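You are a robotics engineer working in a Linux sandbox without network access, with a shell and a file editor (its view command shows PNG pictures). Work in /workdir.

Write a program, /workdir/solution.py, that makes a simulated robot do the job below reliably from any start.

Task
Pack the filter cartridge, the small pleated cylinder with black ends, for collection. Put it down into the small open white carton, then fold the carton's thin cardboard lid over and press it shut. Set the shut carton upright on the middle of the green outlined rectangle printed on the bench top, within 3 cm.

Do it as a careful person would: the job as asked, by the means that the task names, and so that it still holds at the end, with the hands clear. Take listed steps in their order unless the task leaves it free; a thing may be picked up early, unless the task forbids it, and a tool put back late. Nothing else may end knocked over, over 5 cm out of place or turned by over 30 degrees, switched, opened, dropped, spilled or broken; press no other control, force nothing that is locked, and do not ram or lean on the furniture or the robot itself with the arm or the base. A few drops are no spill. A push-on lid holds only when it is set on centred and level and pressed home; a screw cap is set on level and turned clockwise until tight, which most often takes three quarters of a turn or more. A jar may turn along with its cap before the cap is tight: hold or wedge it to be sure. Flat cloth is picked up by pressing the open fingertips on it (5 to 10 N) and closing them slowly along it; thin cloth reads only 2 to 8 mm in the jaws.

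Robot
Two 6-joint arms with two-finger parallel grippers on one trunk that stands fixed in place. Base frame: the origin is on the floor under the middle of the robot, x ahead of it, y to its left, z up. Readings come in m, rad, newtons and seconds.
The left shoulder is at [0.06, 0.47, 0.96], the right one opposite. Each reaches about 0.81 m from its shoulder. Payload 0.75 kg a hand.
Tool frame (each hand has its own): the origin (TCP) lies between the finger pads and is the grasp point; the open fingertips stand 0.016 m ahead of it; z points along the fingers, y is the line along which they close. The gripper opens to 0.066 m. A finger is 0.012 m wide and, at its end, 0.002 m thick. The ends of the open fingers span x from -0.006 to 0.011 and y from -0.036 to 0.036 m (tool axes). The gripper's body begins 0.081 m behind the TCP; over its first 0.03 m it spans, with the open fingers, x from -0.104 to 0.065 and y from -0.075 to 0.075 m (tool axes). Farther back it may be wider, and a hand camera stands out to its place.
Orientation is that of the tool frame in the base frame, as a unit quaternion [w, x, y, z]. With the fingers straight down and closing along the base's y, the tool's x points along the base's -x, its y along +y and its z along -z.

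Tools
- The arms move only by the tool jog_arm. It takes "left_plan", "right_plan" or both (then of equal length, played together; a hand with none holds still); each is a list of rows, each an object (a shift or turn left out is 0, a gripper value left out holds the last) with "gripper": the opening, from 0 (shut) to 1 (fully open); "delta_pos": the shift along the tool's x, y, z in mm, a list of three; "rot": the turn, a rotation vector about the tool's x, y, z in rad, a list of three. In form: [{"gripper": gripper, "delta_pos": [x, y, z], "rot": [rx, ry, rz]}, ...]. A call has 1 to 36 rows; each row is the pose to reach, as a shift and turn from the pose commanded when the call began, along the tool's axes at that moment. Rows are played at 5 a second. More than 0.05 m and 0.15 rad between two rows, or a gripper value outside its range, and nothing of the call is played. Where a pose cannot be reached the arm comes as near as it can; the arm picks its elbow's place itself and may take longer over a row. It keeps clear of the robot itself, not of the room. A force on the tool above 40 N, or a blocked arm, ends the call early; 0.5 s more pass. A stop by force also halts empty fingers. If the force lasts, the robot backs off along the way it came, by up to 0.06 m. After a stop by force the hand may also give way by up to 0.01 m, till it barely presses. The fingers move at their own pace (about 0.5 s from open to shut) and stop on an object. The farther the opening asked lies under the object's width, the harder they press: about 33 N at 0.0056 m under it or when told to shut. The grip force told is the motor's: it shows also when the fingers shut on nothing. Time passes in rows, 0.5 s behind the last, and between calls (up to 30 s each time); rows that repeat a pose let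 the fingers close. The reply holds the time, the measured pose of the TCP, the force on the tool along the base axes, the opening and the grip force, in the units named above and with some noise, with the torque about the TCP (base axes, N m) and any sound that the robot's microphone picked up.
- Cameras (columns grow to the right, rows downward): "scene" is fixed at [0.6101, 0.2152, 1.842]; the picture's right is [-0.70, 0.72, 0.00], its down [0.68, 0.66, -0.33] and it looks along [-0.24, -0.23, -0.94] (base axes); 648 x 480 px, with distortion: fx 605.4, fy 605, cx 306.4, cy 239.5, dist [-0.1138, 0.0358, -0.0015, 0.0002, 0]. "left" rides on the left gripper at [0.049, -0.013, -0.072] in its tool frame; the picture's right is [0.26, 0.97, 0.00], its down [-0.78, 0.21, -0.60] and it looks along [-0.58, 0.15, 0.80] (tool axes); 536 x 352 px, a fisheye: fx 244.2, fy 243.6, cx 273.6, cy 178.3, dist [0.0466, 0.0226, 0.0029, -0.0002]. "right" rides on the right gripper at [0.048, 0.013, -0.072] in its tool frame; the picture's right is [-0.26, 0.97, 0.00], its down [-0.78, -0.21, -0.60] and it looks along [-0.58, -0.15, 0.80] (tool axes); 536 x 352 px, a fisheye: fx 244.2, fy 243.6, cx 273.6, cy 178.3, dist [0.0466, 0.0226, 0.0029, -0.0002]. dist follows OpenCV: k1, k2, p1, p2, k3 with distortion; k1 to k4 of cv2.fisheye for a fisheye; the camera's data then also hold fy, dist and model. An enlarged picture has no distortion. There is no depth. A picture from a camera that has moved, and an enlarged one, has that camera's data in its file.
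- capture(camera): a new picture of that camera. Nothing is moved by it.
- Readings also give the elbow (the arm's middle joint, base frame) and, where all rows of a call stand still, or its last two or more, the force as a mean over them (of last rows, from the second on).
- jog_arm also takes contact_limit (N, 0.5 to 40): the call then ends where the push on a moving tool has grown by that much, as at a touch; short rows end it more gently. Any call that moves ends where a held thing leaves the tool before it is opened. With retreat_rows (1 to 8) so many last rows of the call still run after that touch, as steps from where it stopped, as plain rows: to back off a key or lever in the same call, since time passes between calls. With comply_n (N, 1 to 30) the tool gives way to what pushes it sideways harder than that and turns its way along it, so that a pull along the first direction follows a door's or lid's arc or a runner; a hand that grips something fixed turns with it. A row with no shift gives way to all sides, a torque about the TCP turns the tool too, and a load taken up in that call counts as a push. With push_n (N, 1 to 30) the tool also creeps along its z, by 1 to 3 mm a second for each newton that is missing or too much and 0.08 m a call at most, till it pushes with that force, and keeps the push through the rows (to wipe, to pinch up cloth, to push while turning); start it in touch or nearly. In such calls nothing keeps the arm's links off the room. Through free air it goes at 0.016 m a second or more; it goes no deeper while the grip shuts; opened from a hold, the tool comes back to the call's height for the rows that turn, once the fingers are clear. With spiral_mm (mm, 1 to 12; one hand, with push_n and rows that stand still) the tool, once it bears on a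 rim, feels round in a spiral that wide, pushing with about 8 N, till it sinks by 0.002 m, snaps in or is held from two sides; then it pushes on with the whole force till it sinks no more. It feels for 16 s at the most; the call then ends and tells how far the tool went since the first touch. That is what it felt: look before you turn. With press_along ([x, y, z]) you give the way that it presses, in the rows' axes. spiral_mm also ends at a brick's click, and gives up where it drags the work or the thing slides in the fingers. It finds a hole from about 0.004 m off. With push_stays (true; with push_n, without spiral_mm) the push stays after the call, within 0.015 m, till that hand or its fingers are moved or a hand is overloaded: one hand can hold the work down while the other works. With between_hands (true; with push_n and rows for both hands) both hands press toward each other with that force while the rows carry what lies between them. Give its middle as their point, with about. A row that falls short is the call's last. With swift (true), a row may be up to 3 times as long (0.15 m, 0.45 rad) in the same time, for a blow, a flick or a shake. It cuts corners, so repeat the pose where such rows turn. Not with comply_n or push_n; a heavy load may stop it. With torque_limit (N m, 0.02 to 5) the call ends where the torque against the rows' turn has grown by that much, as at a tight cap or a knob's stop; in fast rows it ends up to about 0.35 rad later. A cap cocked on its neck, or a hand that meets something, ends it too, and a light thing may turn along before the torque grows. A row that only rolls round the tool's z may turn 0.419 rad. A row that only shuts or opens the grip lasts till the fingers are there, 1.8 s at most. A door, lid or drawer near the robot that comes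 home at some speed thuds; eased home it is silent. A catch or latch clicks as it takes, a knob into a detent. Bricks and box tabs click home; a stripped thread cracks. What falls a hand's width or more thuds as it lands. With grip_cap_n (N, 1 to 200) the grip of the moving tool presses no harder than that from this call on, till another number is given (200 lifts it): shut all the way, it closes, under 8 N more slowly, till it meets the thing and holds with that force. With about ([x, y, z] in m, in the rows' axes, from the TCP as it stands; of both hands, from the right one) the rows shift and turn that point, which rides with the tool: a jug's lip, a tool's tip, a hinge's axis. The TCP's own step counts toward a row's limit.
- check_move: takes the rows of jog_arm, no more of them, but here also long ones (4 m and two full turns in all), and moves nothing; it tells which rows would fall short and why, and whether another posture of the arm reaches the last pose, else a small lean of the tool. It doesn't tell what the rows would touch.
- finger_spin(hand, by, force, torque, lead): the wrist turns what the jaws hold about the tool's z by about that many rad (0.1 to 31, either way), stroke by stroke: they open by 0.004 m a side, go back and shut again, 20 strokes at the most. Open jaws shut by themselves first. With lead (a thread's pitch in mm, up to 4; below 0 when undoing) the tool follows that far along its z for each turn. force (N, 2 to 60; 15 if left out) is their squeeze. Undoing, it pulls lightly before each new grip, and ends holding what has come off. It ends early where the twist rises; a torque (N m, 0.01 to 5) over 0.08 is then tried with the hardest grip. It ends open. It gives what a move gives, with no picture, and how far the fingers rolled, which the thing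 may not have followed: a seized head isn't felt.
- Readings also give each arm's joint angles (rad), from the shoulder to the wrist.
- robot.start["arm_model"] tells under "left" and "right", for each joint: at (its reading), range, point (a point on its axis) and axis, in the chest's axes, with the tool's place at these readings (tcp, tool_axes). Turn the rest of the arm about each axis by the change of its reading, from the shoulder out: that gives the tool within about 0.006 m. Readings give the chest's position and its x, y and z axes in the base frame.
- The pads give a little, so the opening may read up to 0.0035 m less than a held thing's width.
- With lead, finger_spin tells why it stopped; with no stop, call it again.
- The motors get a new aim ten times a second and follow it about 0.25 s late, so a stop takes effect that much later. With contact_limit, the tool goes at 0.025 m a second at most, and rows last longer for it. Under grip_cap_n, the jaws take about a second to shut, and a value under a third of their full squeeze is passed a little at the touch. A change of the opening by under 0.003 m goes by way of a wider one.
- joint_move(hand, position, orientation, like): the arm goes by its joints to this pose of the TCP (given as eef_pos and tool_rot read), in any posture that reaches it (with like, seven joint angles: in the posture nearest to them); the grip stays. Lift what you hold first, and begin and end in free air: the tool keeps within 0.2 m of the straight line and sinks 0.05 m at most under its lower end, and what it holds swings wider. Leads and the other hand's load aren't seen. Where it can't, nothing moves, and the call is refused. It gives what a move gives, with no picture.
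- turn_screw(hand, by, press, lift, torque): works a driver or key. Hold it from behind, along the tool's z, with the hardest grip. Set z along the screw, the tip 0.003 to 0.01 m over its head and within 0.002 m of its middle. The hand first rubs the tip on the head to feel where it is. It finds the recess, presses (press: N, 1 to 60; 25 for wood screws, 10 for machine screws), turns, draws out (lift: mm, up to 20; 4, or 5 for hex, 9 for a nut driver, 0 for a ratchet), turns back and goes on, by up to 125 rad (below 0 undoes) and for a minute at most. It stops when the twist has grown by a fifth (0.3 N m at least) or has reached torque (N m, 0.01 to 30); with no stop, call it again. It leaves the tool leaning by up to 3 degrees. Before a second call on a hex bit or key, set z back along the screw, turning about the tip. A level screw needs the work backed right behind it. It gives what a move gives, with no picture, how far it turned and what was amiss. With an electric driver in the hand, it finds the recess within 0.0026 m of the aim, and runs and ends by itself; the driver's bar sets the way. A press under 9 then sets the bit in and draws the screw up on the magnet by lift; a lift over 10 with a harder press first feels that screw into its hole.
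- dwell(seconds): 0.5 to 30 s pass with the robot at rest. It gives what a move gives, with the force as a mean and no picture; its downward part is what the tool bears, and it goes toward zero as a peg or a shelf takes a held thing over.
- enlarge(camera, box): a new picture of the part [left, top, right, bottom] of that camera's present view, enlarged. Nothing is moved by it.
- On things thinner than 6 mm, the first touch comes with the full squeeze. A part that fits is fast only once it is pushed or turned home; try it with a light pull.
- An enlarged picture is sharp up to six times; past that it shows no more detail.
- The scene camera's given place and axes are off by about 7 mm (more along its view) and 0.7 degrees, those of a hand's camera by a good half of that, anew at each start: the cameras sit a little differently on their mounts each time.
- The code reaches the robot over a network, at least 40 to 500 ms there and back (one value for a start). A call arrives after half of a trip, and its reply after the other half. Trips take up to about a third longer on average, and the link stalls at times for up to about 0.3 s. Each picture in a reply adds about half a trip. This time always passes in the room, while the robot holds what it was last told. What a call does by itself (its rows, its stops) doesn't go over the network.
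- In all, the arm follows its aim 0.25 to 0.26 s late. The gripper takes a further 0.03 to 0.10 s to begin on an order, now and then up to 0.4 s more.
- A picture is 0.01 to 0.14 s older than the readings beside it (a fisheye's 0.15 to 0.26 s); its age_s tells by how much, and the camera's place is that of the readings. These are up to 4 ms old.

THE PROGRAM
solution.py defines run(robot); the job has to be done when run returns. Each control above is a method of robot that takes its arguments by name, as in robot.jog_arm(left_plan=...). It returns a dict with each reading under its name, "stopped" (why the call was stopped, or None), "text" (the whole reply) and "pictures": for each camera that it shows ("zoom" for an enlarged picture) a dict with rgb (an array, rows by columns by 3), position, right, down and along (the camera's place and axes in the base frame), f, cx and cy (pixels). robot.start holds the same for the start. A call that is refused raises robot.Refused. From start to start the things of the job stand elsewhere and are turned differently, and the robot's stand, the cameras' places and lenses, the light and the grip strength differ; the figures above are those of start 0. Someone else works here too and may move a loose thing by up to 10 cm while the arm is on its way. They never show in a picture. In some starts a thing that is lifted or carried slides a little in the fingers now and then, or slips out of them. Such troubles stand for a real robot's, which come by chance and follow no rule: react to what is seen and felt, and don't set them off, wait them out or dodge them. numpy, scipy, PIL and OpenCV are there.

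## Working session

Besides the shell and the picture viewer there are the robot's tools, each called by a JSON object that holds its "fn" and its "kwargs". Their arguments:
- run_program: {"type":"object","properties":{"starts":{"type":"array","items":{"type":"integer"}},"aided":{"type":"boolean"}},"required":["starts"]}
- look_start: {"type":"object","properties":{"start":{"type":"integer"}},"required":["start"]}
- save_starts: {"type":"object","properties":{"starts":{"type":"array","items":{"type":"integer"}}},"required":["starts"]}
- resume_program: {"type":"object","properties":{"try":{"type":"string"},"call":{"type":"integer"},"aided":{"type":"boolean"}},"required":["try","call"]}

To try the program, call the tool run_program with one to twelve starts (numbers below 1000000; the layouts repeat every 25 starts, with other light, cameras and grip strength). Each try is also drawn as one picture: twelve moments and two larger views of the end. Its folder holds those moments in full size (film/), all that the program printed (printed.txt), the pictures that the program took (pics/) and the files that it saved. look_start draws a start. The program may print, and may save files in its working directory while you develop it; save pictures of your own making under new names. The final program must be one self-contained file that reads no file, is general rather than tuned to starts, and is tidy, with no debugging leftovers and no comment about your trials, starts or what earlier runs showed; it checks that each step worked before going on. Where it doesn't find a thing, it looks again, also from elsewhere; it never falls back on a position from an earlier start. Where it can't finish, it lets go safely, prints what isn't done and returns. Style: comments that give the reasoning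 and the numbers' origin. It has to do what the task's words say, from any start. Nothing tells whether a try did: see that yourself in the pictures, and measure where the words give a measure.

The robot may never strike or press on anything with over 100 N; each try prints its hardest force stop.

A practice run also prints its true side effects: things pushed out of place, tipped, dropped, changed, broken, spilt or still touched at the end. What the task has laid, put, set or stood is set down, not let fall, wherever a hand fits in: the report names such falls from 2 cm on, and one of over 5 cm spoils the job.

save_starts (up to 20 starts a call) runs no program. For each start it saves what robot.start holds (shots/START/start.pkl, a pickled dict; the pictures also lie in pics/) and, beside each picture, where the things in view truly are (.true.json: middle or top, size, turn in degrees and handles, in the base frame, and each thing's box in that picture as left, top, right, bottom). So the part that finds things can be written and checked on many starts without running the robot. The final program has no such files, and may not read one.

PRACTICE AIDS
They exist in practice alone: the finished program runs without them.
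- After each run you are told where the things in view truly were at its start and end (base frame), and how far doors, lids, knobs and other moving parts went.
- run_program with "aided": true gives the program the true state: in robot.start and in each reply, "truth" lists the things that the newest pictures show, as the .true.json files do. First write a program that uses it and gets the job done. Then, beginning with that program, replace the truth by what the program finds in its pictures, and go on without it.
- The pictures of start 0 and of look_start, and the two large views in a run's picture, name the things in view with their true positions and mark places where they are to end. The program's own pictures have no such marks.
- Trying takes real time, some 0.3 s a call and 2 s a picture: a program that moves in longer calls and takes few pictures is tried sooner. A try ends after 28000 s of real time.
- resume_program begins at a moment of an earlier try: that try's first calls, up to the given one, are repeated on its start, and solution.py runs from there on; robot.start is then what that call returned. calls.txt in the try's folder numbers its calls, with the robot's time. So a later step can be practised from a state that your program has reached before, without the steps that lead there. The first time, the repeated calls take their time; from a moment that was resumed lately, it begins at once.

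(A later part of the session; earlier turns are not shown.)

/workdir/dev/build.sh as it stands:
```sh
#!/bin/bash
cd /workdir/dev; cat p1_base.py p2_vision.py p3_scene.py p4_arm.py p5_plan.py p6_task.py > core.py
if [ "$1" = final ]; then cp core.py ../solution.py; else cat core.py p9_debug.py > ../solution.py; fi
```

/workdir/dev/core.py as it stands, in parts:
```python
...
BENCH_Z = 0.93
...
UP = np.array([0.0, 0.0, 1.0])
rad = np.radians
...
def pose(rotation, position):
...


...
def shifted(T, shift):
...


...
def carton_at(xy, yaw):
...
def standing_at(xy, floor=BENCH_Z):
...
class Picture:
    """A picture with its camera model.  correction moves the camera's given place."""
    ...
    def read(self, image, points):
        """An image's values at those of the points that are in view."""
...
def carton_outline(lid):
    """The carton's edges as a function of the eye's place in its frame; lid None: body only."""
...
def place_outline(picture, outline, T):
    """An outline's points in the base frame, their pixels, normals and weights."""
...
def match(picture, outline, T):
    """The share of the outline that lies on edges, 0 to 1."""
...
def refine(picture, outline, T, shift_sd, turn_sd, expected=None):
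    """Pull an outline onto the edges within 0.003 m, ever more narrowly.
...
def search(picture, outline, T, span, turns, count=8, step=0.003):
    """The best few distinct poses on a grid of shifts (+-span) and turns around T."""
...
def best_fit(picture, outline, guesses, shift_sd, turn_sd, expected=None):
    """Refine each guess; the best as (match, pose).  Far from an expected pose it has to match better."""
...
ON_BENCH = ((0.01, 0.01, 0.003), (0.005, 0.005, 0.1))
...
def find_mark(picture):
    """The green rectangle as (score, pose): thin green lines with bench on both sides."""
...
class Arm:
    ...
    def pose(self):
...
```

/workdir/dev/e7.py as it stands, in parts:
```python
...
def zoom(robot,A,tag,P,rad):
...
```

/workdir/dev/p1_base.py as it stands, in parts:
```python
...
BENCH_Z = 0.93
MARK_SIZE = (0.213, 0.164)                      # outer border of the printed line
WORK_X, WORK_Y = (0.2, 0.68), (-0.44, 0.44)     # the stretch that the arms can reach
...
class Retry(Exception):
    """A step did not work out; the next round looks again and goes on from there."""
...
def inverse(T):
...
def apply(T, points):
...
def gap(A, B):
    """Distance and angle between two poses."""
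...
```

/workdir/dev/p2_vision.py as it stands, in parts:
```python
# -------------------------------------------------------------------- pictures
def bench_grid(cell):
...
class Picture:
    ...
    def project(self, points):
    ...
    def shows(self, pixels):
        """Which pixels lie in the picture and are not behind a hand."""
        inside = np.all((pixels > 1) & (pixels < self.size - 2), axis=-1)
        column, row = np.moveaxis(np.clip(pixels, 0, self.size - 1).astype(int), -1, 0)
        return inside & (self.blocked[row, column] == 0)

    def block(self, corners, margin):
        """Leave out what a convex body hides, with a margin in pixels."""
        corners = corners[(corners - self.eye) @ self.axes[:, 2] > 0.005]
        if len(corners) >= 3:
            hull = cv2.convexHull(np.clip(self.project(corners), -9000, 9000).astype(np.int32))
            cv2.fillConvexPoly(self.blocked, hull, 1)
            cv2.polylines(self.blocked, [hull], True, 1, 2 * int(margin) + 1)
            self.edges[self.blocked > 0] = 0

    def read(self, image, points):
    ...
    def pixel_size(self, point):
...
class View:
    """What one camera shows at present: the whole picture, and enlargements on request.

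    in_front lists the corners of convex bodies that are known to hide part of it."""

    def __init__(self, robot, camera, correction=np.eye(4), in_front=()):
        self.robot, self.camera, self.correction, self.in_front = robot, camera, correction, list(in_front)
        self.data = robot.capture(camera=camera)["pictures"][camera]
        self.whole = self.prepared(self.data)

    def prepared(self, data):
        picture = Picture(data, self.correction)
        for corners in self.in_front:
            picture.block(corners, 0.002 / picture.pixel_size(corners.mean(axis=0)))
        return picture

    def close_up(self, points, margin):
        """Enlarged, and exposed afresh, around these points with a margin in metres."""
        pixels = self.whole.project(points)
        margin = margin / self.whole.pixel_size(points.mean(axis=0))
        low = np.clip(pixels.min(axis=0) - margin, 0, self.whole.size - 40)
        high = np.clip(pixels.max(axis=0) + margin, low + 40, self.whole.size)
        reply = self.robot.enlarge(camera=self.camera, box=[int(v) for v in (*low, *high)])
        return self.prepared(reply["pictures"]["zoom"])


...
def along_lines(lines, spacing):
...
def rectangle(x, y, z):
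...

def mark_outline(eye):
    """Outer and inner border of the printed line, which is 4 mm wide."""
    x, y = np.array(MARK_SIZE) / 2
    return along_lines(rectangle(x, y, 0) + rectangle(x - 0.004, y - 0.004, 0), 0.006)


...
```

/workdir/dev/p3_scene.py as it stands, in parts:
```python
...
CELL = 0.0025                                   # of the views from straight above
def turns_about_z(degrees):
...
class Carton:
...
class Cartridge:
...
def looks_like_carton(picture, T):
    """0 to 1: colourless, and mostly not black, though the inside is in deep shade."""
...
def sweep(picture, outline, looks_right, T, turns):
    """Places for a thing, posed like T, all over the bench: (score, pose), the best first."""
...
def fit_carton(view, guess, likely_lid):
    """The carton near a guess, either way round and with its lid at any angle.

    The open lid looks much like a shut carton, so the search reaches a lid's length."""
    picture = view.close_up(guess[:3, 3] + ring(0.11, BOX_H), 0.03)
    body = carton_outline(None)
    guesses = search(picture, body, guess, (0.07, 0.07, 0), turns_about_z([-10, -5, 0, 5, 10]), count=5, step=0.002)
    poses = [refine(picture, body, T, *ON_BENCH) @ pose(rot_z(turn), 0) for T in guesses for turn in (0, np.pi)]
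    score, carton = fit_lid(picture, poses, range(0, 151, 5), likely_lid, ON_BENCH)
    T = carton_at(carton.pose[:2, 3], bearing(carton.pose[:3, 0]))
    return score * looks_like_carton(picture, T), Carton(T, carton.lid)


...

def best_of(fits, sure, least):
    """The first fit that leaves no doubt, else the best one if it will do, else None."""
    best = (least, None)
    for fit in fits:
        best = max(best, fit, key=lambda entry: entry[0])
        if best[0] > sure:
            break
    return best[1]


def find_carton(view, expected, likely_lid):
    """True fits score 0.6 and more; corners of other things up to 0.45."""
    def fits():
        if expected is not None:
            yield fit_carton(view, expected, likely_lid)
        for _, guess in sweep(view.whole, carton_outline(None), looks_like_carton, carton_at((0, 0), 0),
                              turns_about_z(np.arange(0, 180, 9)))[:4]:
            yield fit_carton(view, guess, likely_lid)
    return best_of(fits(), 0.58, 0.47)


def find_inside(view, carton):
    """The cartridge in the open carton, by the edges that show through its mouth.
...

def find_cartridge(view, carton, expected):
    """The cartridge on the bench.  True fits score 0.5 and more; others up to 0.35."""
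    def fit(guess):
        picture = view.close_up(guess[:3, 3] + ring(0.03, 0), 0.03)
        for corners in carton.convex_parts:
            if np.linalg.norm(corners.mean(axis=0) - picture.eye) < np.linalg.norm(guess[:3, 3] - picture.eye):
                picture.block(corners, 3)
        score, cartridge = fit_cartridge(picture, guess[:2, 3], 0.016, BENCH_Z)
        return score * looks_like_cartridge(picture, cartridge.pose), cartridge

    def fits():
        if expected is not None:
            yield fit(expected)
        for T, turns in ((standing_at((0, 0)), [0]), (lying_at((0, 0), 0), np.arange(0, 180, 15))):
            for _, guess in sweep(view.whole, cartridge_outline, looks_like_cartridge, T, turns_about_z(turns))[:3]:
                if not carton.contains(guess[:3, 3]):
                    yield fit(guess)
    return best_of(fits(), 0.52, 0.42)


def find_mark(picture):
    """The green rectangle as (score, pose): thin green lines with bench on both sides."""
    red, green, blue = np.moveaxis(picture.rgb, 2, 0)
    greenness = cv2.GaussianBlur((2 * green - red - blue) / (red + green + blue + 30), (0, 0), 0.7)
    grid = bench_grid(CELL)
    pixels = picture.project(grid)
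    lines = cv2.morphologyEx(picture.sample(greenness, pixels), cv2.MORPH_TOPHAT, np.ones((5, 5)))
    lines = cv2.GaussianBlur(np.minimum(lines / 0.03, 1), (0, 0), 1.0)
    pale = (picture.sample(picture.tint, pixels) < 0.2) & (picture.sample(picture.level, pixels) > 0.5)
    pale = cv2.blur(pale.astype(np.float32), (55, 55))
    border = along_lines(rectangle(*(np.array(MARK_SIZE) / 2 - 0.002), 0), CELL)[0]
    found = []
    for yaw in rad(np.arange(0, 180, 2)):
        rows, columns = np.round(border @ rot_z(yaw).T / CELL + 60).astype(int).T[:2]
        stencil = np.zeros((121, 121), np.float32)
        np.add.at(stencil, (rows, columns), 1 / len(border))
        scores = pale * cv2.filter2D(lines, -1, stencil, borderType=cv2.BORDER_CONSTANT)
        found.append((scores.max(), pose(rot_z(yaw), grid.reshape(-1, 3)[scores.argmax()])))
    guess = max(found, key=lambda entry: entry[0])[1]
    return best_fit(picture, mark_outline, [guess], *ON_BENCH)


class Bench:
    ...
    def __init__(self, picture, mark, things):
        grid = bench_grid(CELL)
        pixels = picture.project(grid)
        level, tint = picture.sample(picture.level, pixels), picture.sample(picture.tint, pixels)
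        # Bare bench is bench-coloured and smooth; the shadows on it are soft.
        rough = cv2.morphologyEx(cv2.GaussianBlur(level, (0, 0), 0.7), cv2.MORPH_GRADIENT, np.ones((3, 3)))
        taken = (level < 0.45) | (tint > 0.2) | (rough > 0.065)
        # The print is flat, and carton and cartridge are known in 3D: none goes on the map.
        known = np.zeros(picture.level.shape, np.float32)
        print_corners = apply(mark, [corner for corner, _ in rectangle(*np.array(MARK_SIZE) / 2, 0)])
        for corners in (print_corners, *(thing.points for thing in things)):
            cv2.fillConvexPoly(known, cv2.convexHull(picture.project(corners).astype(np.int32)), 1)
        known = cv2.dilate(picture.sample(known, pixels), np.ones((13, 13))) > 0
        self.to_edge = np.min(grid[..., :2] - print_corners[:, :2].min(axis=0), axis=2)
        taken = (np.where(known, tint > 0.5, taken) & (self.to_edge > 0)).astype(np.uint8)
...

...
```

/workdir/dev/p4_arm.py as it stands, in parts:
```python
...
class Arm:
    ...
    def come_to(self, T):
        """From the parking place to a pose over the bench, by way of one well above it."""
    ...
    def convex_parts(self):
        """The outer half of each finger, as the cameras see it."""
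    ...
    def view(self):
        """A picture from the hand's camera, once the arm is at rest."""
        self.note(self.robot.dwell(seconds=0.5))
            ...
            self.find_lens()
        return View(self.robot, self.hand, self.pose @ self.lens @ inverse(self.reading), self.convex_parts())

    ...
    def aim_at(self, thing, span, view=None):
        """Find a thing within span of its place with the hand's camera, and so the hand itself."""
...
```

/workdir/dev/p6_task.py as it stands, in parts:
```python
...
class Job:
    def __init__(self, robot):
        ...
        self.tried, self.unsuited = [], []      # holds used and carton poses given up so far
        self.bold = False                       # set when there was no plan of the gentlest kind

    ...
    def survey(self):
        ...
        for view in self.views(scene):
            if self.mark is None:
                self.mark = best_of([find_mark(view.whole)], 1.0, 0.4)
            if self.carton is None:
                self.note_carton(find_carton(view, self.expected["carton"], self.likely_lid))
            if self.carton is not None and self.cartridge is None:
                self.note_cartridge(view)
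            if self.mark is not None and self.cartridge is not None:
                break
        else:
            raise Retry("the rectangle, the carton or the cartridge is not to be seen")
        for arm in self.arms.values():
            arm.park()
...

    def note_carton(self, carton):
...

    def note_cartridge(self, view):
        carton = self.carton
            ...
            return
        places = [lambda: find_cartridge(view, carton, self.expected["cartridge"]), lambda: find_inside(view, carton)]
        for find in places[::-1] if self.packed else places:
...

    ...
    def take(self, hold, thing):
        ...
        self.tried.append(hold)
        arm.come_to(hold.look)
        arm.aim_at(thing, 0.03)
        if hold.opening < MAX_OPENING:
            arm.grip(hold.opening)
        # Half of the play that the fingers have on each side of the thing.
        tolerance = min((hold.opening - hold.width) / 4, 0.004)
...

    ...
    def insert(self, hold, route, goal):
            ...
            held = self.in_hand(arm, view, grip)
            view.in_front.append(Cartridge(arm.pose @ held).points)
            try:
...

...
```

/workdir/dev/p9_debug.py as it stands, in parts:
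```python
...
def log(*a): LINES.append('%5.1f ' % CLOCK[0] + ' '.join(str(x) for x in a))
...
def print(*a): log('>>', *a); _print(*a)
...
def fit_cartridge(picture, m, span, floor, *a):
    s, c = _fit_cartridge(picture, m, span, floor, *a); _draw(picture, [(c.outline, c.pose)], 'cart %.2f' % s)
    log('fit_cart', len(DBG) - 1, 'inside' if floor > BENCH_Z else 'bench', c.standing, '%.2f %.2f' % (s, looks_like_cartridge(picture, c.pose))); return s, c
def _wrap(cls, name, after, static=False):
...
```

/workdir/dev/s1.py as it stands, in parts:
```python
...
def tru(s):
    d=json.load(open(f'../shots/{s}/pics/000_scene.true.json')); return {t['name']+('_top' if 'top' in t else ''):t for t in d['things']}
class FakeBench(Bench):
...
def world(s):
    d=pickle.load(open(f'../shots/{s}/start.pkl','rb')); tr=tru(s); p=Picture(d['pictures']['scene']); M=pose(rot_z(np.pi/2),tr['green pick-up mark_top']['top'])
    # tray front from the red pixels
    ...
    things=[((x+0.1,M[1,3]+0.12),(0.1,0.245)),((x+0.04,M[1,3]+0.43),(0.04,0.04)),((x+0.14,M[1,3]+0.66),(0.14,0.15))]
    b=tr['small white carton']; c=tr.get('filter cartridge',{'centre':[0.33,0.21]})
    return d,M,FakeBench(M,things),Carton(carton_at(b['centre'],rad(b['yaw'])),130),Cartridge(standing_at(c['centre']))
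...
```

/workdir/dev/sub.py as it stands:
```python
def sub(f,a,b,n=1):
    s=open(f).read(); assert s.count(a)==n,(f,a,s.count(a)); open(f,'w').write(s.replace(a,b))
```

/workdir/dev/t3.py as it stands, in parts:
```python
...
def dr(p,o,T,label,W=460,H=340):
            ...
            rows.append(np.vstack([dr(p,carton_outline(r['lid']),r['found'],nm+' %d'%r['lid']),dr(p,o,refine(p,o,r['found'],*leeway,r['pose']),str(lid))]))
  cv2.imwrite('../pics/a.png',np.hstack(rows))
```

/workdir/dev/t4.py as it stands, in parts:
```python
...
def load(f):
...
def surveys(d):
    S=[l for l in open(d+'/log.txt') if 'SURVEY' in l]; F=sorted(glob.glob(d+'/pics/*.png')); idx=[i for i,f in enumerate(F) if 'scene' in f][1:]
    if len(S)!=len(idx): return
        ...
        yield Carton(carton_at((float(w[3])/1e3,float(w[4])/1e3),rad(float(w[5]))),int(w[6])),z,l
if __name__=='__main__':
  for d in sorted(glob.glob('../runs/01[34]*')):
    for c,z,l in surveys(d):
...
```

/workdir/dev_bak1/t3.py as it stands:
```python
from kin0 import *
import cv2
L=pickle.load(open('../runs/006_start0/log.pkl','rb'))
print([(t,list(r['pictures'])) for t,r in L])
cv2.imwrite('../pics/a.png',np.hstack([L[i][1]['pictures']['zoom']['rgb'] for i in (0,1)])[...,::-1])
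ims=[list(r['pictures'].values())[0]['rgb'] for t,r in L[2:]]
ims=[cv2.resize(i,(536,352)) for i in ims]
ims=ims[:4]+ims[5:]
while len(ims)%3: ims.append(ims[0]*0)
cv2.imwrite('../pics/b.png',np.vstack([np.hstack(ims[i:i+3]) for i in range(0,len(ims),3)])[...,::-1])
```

View /workdir/pics/a.png

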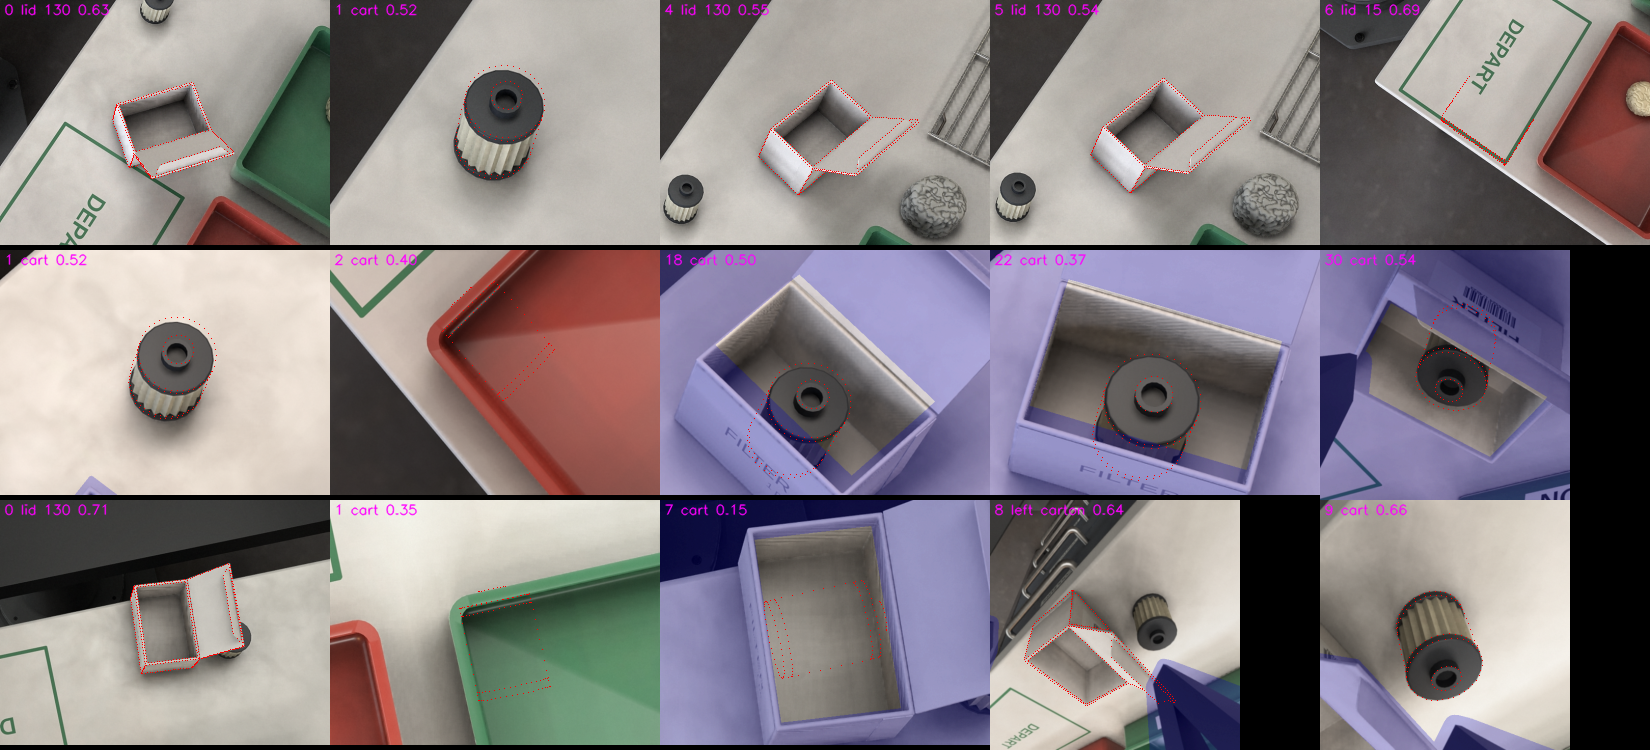

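```bash
cd /workdir/dev && export OMP_NUM_THREADS=1 OPENBLAS_NUM_THREADS=1 && cat > t6.py <<'P'
exec(open('t4.py').read().split("if __name__")[0])
exec(open('t3.py').read().split("if __name__")[0].split('\n',1)[1])
ims=[]
for run,f,xy in (('015_start45','005',(379.8,125.8)),('015_start41','005',None),('015_start46','005',None)):
    d='../runs/'+run; p=Picture(load(d+f'/pics/{f}_zoom.png'))
    l=[l for l in open(d+'/log.txt') if 'SURVEY' in l][0].replace('[',' ').replace(']',' ').split(); xy=np.array([float(l[8]),float(l[9])])/1e3
    T=standing_at(xy); res=[]
    for dx in (-2,-1,0,1,2):
        for dy in (-2,-1,0,1,2):
            s,U=best_fit(p,cartridge_outline,[shifted(T,[dx/1e3,dy/1e3,0])],*ON_BENCH); res.append((round(s,2),tuple(np.round((U-T)[:3,3]*1e3,1).tolist()),U))
    res.sort(key=lambda r:-r[0]); print(run,[r[:2] for r in res[::5]])
    S=[(match(p,cartridge_outline,shifted(T,[dx,dy,dz])),dx,dy,dz) for dz in (0,) for dx in np.arange(-.003,.003,.0003) for dy in np.arange(-.003,.003,.0003)]; b=max(S); print(np.array(b)*1e3)
    ims.append(np.vstack([dr(p,cartridge_outline,res[0][2],run),dr(p,cartridge_outline,shifted(T,b[1:]),'grid')]))
cv2.imwrite('../pics/a.png',np.hstack(ims))
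P
python t6.py
```

```text
015_start45 [(0.53, (0.1, -0.0, -3.9)), (0.53, (0.1, -0.0, -4.0)), (0.52, (0.1, -0.1, -3.8)), (0.52, (0.1, -0.0, -3.9)), (0.52, (0.1, -0.0, -3.9))]
[480.4   0.6  -1.8   0. ]Traceback (most recent call last):
  File "/workdir/dev/t6.py", line 5, in <module>
    d='../runs/'+run; p=Picture(load(d+f'/pics/{f}_zoom.png'))
                                ~~~~^^^^^^^^^^^^^^^^^^^^^^^^^
  File "<string>", line 4, in load
FileNotFoundError: [Errno 2] No such file or directory: '../runs/015_start41/pics/005_zoom.json'
```

View /workdir/pics/a.png

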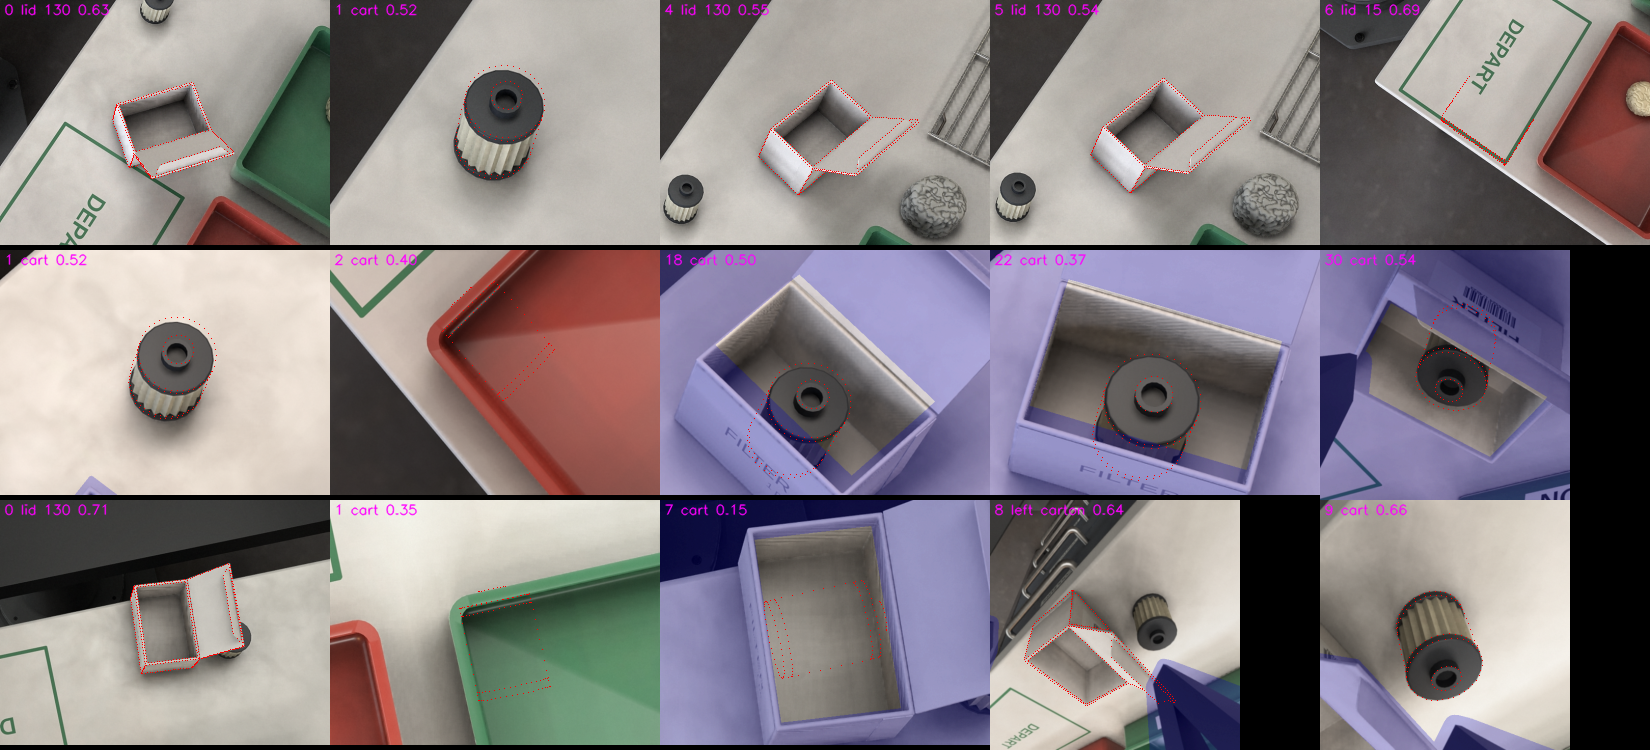

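```bash
cd /workdir/dev && export OMP_NUM_THREADS=1 OPENBLAS_NUM_THREADS=1 && ls ../shots | tr '\n' ' '; cat > t7.py <<'P'
exec(open('t4.py').read().split("if __name__")[0])
def tru(s):
    d=json.load(open(f'../shots/{s}/pics/000_scene.true.json')); return {t['name']+('_top' if 'top' in t else ''):t for t in d['things']}
for d in sorted(glob.glob('../runs/01[45]*')):
    F=sorted(glob.glob(d+'/pics/*scene.png'))[1]; data=load(F); p=Picture(data); s,M=find_mark(p)
    M2=M
    for _ in range(2): M2=refine(p,mark_outline,M2,0.05,(0.005,0.005,0.1))
    s2=match(p,mark_outline,M2); a=p.axes[:,2]; C=pose(np.eye(3),a*(BENCH_Z-M2[2,3])/a[2]); M3=C@M2
    t=tru(int(d.split('start')[1])%25); tm=np.array(t['green pick-up mark_top']['top'])
    l=[l for l in open(d+'/log.txt') if 'SURVEY' in l][0].replace('[',' ').replace(']',' ').split(); T=carton_at((float(l[3])/1e3,float(l[4])/1e3),rad(float(l[5])))
    z=load(sorted(glob.glob(d+'/pics/*zoom.png'))[0]); o=carton_outline(130); r=[]
    for c in (np.eye(4),C):
        q=Picture(z,c); g=search(q,o,T,(0.02,0.02,0),[0*UP],count=2,step=0.002); sc,U=best_fit(q,o,g,*ON_BENCH); r.append('%.2f %s'%(sc,np.round((U[:3,3]-[*t['small white carton']['centre'][:2],BENCH_Z])*1e3)))
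    print(d[8:],'%.2f %.2f'%(s,s2),'dz %.0f'%((M2[2,3]-BENCH_Z)*1e3),'mark err',np.round((M[:2,3]-tm[:2])*1e3),np.round((M3[:2,3]-tm[:2])*1e3),'carton',*r)
P
python t7.py
```

```text
0 1 10 11 12 13 14 15 16 17 18 19 2 20 21 22 23 24 25 26 27 28 29 3 30 31 32 33 34 35 36 37 38 39 4 5 6 7 8 9 014_start10 0.72 0.75 dz -23 mark err [-1. 18.] [ 0. 14.] carton 0.75 [-1. 14. -6.] 0.75 [-1. 14.  4.]
014_start11 0.77 0.76 dz 9 mark err [1. 4.] [2. 5.] carton 0.62 [5. 4. 3.] 0.62 [ 7.  4. -2.]
014_start12 0.80 0.79 dz 9 mark err [-6.  5.] [-7.  8.] carton 0.63 [-6.  7.  2.] 0.63 [-6. 10. -5.]
014_start13 0.81 0.79 dz 13 mark err [-16.   3.] [-19.   2.] carton 0.64 [-18.   5.   5.] 0.65 [-21.   2.  -1.]
014_start8 0.80 0.79 dz 7 mark err [-5. -1.] [-5.  0.] carton 0.62 [-4.  1. -2.] 0.61 [-5.  1. -5.]
014_start9 0.70 0.70 dz 1 mark err [-7.  2.] [-7.  3.] carton 0.68 [-6.  3. -2.] 0.69 [-6.  3. -2.]
015_start39 0.82 0.81 dz 2 mark err [ 0. -6.] [-0. -6.] carton 0.72 [-0. -5. -2.] 0.72 [-1. -5. -4.]
015_start40 0.73 0.73 dz -8 mark err [ 3. 13.] [ 4. 13.] carton 0.63 [ 3. 13. -5.] 0.63 [ 5. 13.  1.]
015_start41 0.68 0.71 dz -16 mark err [ 5. 11.] [7. 7.] carton 0.59 [ 5.  9. -8.] 0.59 [ 9.  7. -2.]
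015_start42 0.77 0.75 dz -3 mark err [-13.   3.] [-12.   3.] carton 0.58 [-9.  2. -3.] 0.60 [-9.  2. -2.]
015_start44 0.80 0.79 dz 6 mark err [-0. 10.] [-0. 12.] carton 0.73 [ 4. 12.  0.] 0.73 [ 4. 14. -4.]
015_start45 0.73 0.72 dz -7 mark err [-20.   4.] [-19.   2.] carton 0.62 [-18.   3.  -6.] 0.63 [-17.   2.  -2.]
015_start46 0.80 0.79 dz 4 mark err [13. -6.] [12. -6.] carton 0.59 [10. -4. -1.] 0.58 [ 9. -4. -4.]
015_start47 0.65 0.65 dz 6 mark err [-0. -2.] [-2. -0.] carton 0.55 [-0. -1. -3.] 0.53 [-2. -0. -5.]
015_start48 0.82 0.80 dz 13 mark err [-16.  -2.] [-19.  -0.] carton 0.71 [-13.   0.   8.] 0.70 [-16.   1.  -2.]
015_start49 0.64 0.67 dz -17 mark err [-3.  6.] [3. 4.] carton 0.00 [-23. -15.   0.] 0.00 [-23. -15.   0.]
```

```bash
cd /workdir/dev && export OMP_NUM_THREADS=1 OPENBLAS_NUM_THREADS=1 && python - <<'P'
from sub import sub
sub('p2_vision.py','''    in_front lists the corners of convex bodies that are known to hide part of it."""

    def __init__(self, robot, camera, correction=np.eye(4), in_front=()):
        self.robot, self.camera, self.correction, self.in_front = robot, camera, correction, list(in_front)
        self.data = robot.capture(camera=camera)["pictures"][camera]
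        self.whole = self.prepared(self.data)

    def prepared(self, data):
        picture = Picture(data, self.correction)
        for corners in self.in_front:
            picture.block(corners, 0.002 / picture.pixel_size(corners.mean(axis=0)))
        return picture
''','''    ignored lists the corners of known convex bodies whose edges would only mislead."""

    def __init__(self, robot, camera, correction=np.eye(4)):
        self.robot, self.camera, self.correction, self.ignored = robot, camera, correction, []
        self.whole = Picture(robot.capture(camera=camera)["pictures"][camera], correction)

    def ignore(self, bodies):
        self.ignored += bodies
        self.whole.block(bodies)
        return self
''')
sub('p2_vision.py','''        return self.prepared(reply["pictures"]["zoom"])
''','''        picture = Picture(reply["pictures"]["zoom"], self.correction)
        picture.block(self.ignored)
        return picture
''')
sub('p2_vision.py','''    def block(self, corners, margin):
        """Leave out what a convex body hides, with a margin in pixels."""
        corners = corners[(corners - self.eye) @ self.axes[:, 2] > 0.005]
        if len(corners) >= 3:
            hull = cv2.convexHull(np.clip(self.project(corners), -9000, 9000).astype(np.int32))
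            cv2.fillConvexPoly(self.blocked, hull, 1)
            cv2.polylines(self.blocked, [hull], True, 1, 2 * int(margin) + 1)
            self.edges[self.blocked > 0] = 0
''','''    def block(self, bodies):
        """Leave out what these convex bodies cover, and 0.002 m around it."""
        for corners in bodies:
            margin = round(0.002 / self.pixel_size(corners.mean(axis=0)))
            corners = corners[(corners - self.eye) @ self.axes[:, 2] > 0.005]
            if len(corners) >= 3:
                hull = cv2.convexHull(np.clip(self.project(corners), -9000, 9000).round().astype(np.int32))
                cv2.fillConvexPoly(self.blocked, hull, 1)
                cv2.polylines(self.blocked, [hull], True, 1, 2 * margin + 1)
        self.edges[self.blocked > 0] = 0
''')
sub('p2_vision.py','"""Which pixels lie in the picture and are not behind a hand."""','"""Which pixels lie in the picture and are not left out."""')
sub('p2_vision.py','''def mark_outline(eye):
    """Outer and inner border of the printed line, which is 4 mm wide."""
    x, y = np.array(MARK_SIZE) / 2
    return along_lines(rectangle(x, y, 0) + rectangle(x - 0.004, y - 0.004, 0), 0.006)
''','''def mark_border(inset):
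    return rectangle(*(np.array(MARK_SIZE) / 2 - inset), 0)


def mark_outline(eye):
    return along_lines(mark_border(0) + mark_border(MARK_LINE), 0.006)
''')
sub('p1_base.py','MARK_SIZE = (0.213, 0.164)                      # outer border of the printed line','MARK_SIZE, MARK_LINE = (0.213, 0.164), 0.004    # the rectangle\'s outer size and its line\'s width')
sub('p3_scene.py','along_lines(rectangle(*(np.array(MARK_SIZE) / 2 - 0.002), 0), CELL)[0]','along_lines(mark_border(MARK_LINE / 2), CELL)[0]')
sub('p3_scene.py','[corner for corner, _ in rectangle(*np.array(MARK_SIZE) / 2, 0)]','[corner for corner, _ in mark_border(0)]')
sub('p3_scene.py','''        for corners in carton.convex_parts:
            if np.linalg.norm(corners.mean(axis=0) - picture.eye) < np.linalg.norm(guess[:3, 3] - picture.eye):
                picture.block(corners, 3)
''','''        reach = np.linalg.norm(guess[:3, 3] - picture.eye)
        picture.block(part for part in carton.convex_parts if np.linalg.norm(part.mean(axis=0) - picture.eye) < reach)
''')
sub('p3_scene.py','''    return score * looks_like_carton(picture, T), Carton(T, carton.lid)''','''    # Any pale oblong looks like a shut carton, so that needs better proof while the lid should be open.
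    doubt = 0.7 if carton.lid < 45 < likely_lid else 1.0
    return score * doubt * looks_like_carton(picture, T), Carton(T, carton.lid)''')
sub('p3_scene.py','''def best_of(fits, sure, least):
    """The first fit that leaves no doubt, else the best one if it will do, else None."""
    best = (least, None)
    for fit in fits:
        best = max(best, fit, key=lambda entry: entry[0])
        if best[0] > sure:
            break
    return best[1]


def find_carton(view, expected, likely_lid):
    """True fits score 0.6 and more; corners of other things up to 0.45."""
    def fits():
        if expected is not None:
            yield fit_carton(view, expected, likely_lid)
''','''def best_of(fits, sure, least, missed):
    """The first fit that leaves no doubt, else the best one if it will do, else None.

    A fit counts for less each time that a hand has looked for it in vain."""
    best = (least, None)
    for score, thing in fits:
        score -= 0.08 * sum(gap(thing.pose, T)[0] < 0.015 for T in missed)
        best = max(best, (score, thing), key=lambda entry: entry[0])
        if best[0] > sure:
            break
    return best[1]


def find_carton(view, expected, likely_lid, missed):
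    """True fits score 0.53 and more; corners of other things up to 0.45."""
    def fits():
        if expected is not None:
            score, carton = fit_carton(view, expected, likely_lid)
            yield score + 0.05 * (gap(carton.pose, expected)[0] < 0.03), carton
''')
sub('p3_scene.py','best_of(fits(), 0.58, 0.47)','best_of(fits(), 0.58, 0.47, missed)')
sub('p3_scene.py','def find_cartridge(view, carton, expected):','def find_cartridge(view, carton, expected, missed):')
sub('p3_scene.py','best_of(fits(), 0.52, 0.42)','best_of(fits(), 0.5, 0.42, missed)')
sub('p3_scene.py','''    """The green rectangle as (score, pose): thin green lines with bench on both sides."""''','''    """The green rectangle's pose, or None: thin green lines with bench on both sides."""''')
sub('p3_scene.py','''    return best_fit(picture, mark_outline, [guess], *ON_BENCH)
''','''    score, mark = best_fit(picture, mark_outline, [guess], *ON_BENCH)
    return mark if score > 0.4 else None


def printed_lines(mark):
    """The rectangle's four sides, whose corners would pass for a carton's."""
    return [apply(mark, [*outer, *inner]) for outer, inner in zip(mark_border(0), mark_border(MARK_LINE))]
''')
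sub('p4_arm.py','''        return View(self.robot, self.hand, self.pose @ self.lens @ inverse(self.reading), self.convex_parts())''','''        return View(self.robot, self.hand, self.pose @ self.lens @ inverse(self.reading)).ignore(self.convex_parts())''')
sub('p6_task.py','view.in_front.append(Cartridge(arm.pose @ held).points)','view.ignore([Cartridge(arm.pose @ held).points])')
sub('p6_task.py','''            if self.mark is None:
                self.mark = best_of([find_mark(view.whole)], 1.0, 0.4)
            if self.carton is None:
                self.note_carton(find_carton(view, self.expected["carton"], self.likely_lid))
            if self.carton is not None and self.cartridge is None:
                self.note_cartridge(view)
''','''            if self.mark is None:
                self.mark = find_mark(view.whole)
            if self.mark is not None:
                view.ignore(printed_lines(self.mark))
            missed = self.missed if view is scene else []
            if self.carton is None:
                self.note_carton(find_carton(view, self.expected["carton"], self.likely_lid, missed))
            if self.carton is not None and self.cartridge is None:
                self.note_cartridge(view, missed)
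''')
sub('p6_task.py','''        else:
            raise Retry("the rectangle,''','''        else:
            self.missed = []
            raise Retry("the rectangle,''')
sub('p6_task.py','def note_cartridge(self, view):','def note_cartridge(self, view, missed):')
sub('p6_task.py','''        places = [lambda: find_cartridge(view, carton, self.expected["cartridge"]), lambda: find_inside(view, carton)]''','''        places = [lambda: find_cartridge(view, carton, self.expected["cartridge"], missed),
                  lambda: find_inside(view, carton)]''')
sub('p6_task.py','''        self.bold = False                       # set''','''        self.missed = []                        # where a hand found nothing
        self.bold = False                       # set''')
sub('p6_task.py','''        arm.come_to(hold.look)
        arm.aim_at(thing, 0.03)
''','''        arm.come_to(hold.look)
        self.missed.append(thing.pose)
        arm.aim_at(thing, 0.03)
        self.missed = []
''')
P
./build.sh; cat > t8.py <<'P'
# replay the scene finder on saved whole pictures; zooms are made by upsampling
exec(open('t4.py').read().split("if __name__")[0])
class Rob:
    def __init__(s,f): s.f=f; s.z=sorted(glob.glob(f.rsplit('/',1)[0]+'/*.png')); s.i=s.z.index(f)
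    def capture(s,camera): return {'pictures':{camera:load(s.f)}}
    def enlarge(s,camera,box): s.i+=1; return {'pictures':{'zoom':load(s.z[s.i])}}
F=sorted(glob.glob('../runs/015_start45/pics/*scene.png'))
v=View(Rob(F[2]),'scene'); M=find_mark(v.whole); v.ignore(printed_lines(M))
print([(round(s,2),T[:2,3]*1e3) for s,T in sweep(v.whole, carton_outline(None), looks_like_carton, carton_at((0, 0), 0),turns_about_z(np.arange(0, 180, 9)))[:5]])
for g in ((0.46,0.26,-105),(0.46,0.26,-105),(0.48,-0.238,0)):
    s,c=fit_carton(v,carton_at(g[:2],rad(g[2])),0); print(s,c.lid,c.pose[:2,3]*1e3)
P
python t8.py
```

```text
[(0.49, array([ 387. , -248.5])), (0.44, array([459.5, 259.1])), (0.41, array([ 507.7, -248.7])), (0.37, array([ 444. , -248.6])), (0.35, array([ 628.5, -308. ]))]
0.5506007625474418 130 [459.  261.6]
0.5414212213203502 130 [459.  261.5]
0.5980669697599457 15 [ 511.9 -247.1]
```

```bash
cd /workdir/dev && export OMP_NUM_THREADS=1 OPENBLAS_NUM_THREADS=1 && python - <<'P'
from sub import sub
sub('p2_vision.py','''    def block(self, bodies):
        """Leave out what these convex bodies cover, and 0.002 m around it."""
        for corners in bodies:''','''    def block(self, bodies, opaque=True):
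        """Wipe out the edges of these convex bodies; what lies behind opaque ones is left out too."""
        covered = np.zeros_like(self.blocked)
        for corners in bodies:''')
sub('p2_vision.py','''                cv2.fillConvexPoly(self.blocked, hull, 1)
                cv2.polylines(self.blocked, [hull], True, 1, 2 * margin + 1)
        self.edges[self.blocked > 0] = 0
''','''                cv2.fillConvexPoly(covered, hull, 1)
                cv2.polylines(covered, [hull], True, 1, 2 * margin + 1)
        self.edges[covered > 0] = 0
        if opaque:
            self.blocked |= covered
''')
sub('p2_vision.py','''    def ignore(self, bodies):
        self.ignored += bodies
        self.whole.block(bodies)
''','''    def ignore(self, bodies, opaque=True):
        """Known convex bodies, given by their corners, whose edges would only mislead."""
        self.ignored.append((bodies, opaque))
        self.whole.block(bodies, opaque)
''')
sub('p2_vision.py','''    """What one camera shows at present: the whole picture, and enlargements on request.

    ignored lists the corners of known convex bodies whose edges would only mislead."""
''','''    """What one camera shows at present: the whole picture, and enlargements on request."""
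''')
sub('p2_vision.py','''        picture.block(self.ignored)
''','''        for bodies, opaque in self.ignored:
            picture.block(bodies, opaque)
''')
sub('p6_task.py','view.ignore(printed_lines(self.mark))','view.ignore(printed_lines(self.mark), opaque=False)')
sub('t8.py','v.ignore(printed_lines(M))','v.ignore(printed_lines(M),False)')
P
./build.sh; python t8.py; cat > t9.py <<'P'
exec(open('t4.py').read().split("if __name__")[0])
def tru(s):
    d=json.load(open(f'../shots/{s}/pics/000_scene.true.json')); return {t['name']+('_top' if 'top' in t else ''):t for t in d['things']}
class V:
    def __init__(s,d): s.whole=Picture(d)
def one(a):
    f,xy=a; p=Picture(load(f)); M=find_mark(p); p.block(printed_lines(M),False)
    S=sweep(p, carton_outline(None), looks_like_carton, carton_at((0, 0), 0),turns_about_z(np.arange(0, 180, 9)))[:6]
    return f[8:19]+f[-14:-10]+' '+' '.join('%.2f%s'%(s,'*' if np.linalg.norm(T[:2,3]-xy)<0.02 else '+' if np.linalg.norm(T[:2,3]-xy)<0.075 else '') for s,T in S), bool(S) and np.linalg.norm(S[0][1][:2,3]-xy)<0.075
J=[]
for d in sorted(glob.glob('../runs/01[45]*')):
    if '45' in d: continue
    S=[l for l in open(d+'/log.txt') if 'SURVEY' in l]; F=sorted(glob.glob(d+'/pics/*scene.png'))[1:]
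    for l,f in zip(S,F):
        w=l.replace('[',' ').replace(']',' ').split(); J.append((f,np.array([float(w[3]),float(w[4])])/1e3))
from multiprocessing import Pool
R=Pool(2).map(one,J)
for t,ok in R:
    if not ok: print(t)
print(sum(r[1] for r in R),len(R))
P
time python t9.py
```

```text
[(0.45, array([ 387. , -248.5])), (0.44, array([459.5, 259.1])), (0.38, array([ 507.7, -248.7])), (0.35, array([ 628.5, -308. ])), (0.35, array([ 444. , -248.6]))]
0.5506007625474418 130 [459.  261.6]
0.5414212213203502 130 [459.  261.5]
0.598218288576016 15 [ 506.5 -247. ]
015_start47/003 0.46 0.43 0.42 0.39 0.38 0.37
015_start49/003 0.59 0.53* 0.49 0.42 0.41 0.41
015_start49/039 0.59 0.59* 0.53+ 0.44 0.43 0.41
015_start49/088 0.59 0.54+ 0.50* 0.49 0.42 0.41
68 72
real	2m55.625s
user	5m44.108s
sys	0m0.578s
```

```bash
cd /workdir/dev && export OMP_NUM_THREADS=1 OPENBLAS_NUM_THREADS=1 && cat > t10.py <<'P'
exec(open('t8.py').read().split("F=sorted(glob.glob('../runs/015_start45")[0])
exec(open('t3.py').read().split("if __name__")[0].split('\n',1)[1])
F=sorted(glob.glob('../runs/015_start45/pics/*scene.png'))
r=Rob(F[2]); v=View(r,'scene'); M=find_mark(v.whole); v.ignore(printed_lines(M),False); r.i+=2
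_f=fit_lid
def fit_lid(p,*a):
    global P,R; P=p; R=_f(p,*a); return R
s,c=fit_carton(v,carton_at((0.48,-0.238),0),0)
a=dr(P,R[1].outline,R[1].pose,'%.2f'%s,660,500); P.rgb=np.repeat((255*np.linalg.norm(P.edges,axis=2)).clip(0,255)[...,None],3,2); b=dr(P,R[1].outline,R[1].pose,'edges',660,500)
p=Picture(load(sorted(glob.glob('../runs/015_start47/pics/*scene.png'))[1])); M=find_mark(p); p.block(printed_lines(M),False)
S=sweep(p, carton_outline(None), looks_like_carton, carton_at((0, 0), 0),turns_about_z(np.arange(0, 180, 9)))[:10]; print([(round(s,2),T[:2,3]*1e3) for s,T in S])
im=p.rgb[...,::-1].astype(np.uint8).copy()
for s,T in S[:6]:
    for u,w in place_outline(p,carton_outline(None),T)[1].round().astype(int): im[min(w,479),min(u,647)]=(0,0,255)
cv2.imwrite('../pics/a.png',np.hstack([a,b,cv2.resize(im,(675,500))]))
P
python t10.py; grep -E 'SURVEY|fit_lid' ../runs/015_start47/log.txt | head -6 | cut -c1-120
```

```text
[(0.46, array([291.4, -82.9])), (0.43, array([ 291.2, -171. ])), (0.42, array([636. ,  -0.5])), (0.39, array([292.3, 143.3])), (0.38, array([293.1, 305.3])), (0.37, array([293.1, 360.6])), (0.37, array([292.9, 272.2])), (0.37, array([382.2, -49.1])), (0.36, array([ 528. , -190.1])), (0.33, array([661.2, 412.2]))]
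  3.8 fit_lid 0 130 0.56
  3.8 fit_lid 1 0 0.49
  3.8 fit_lid 2 0 0.43
  3.8 fit_lid 3 150 0.53
  3.8 SURVEY carton [382.  -49.3] -135 130 cart [332.9 225.3] True packed False shut False mark [ 415.  -116.5] 
 43.6 fit_lid 7 130 0.61
```

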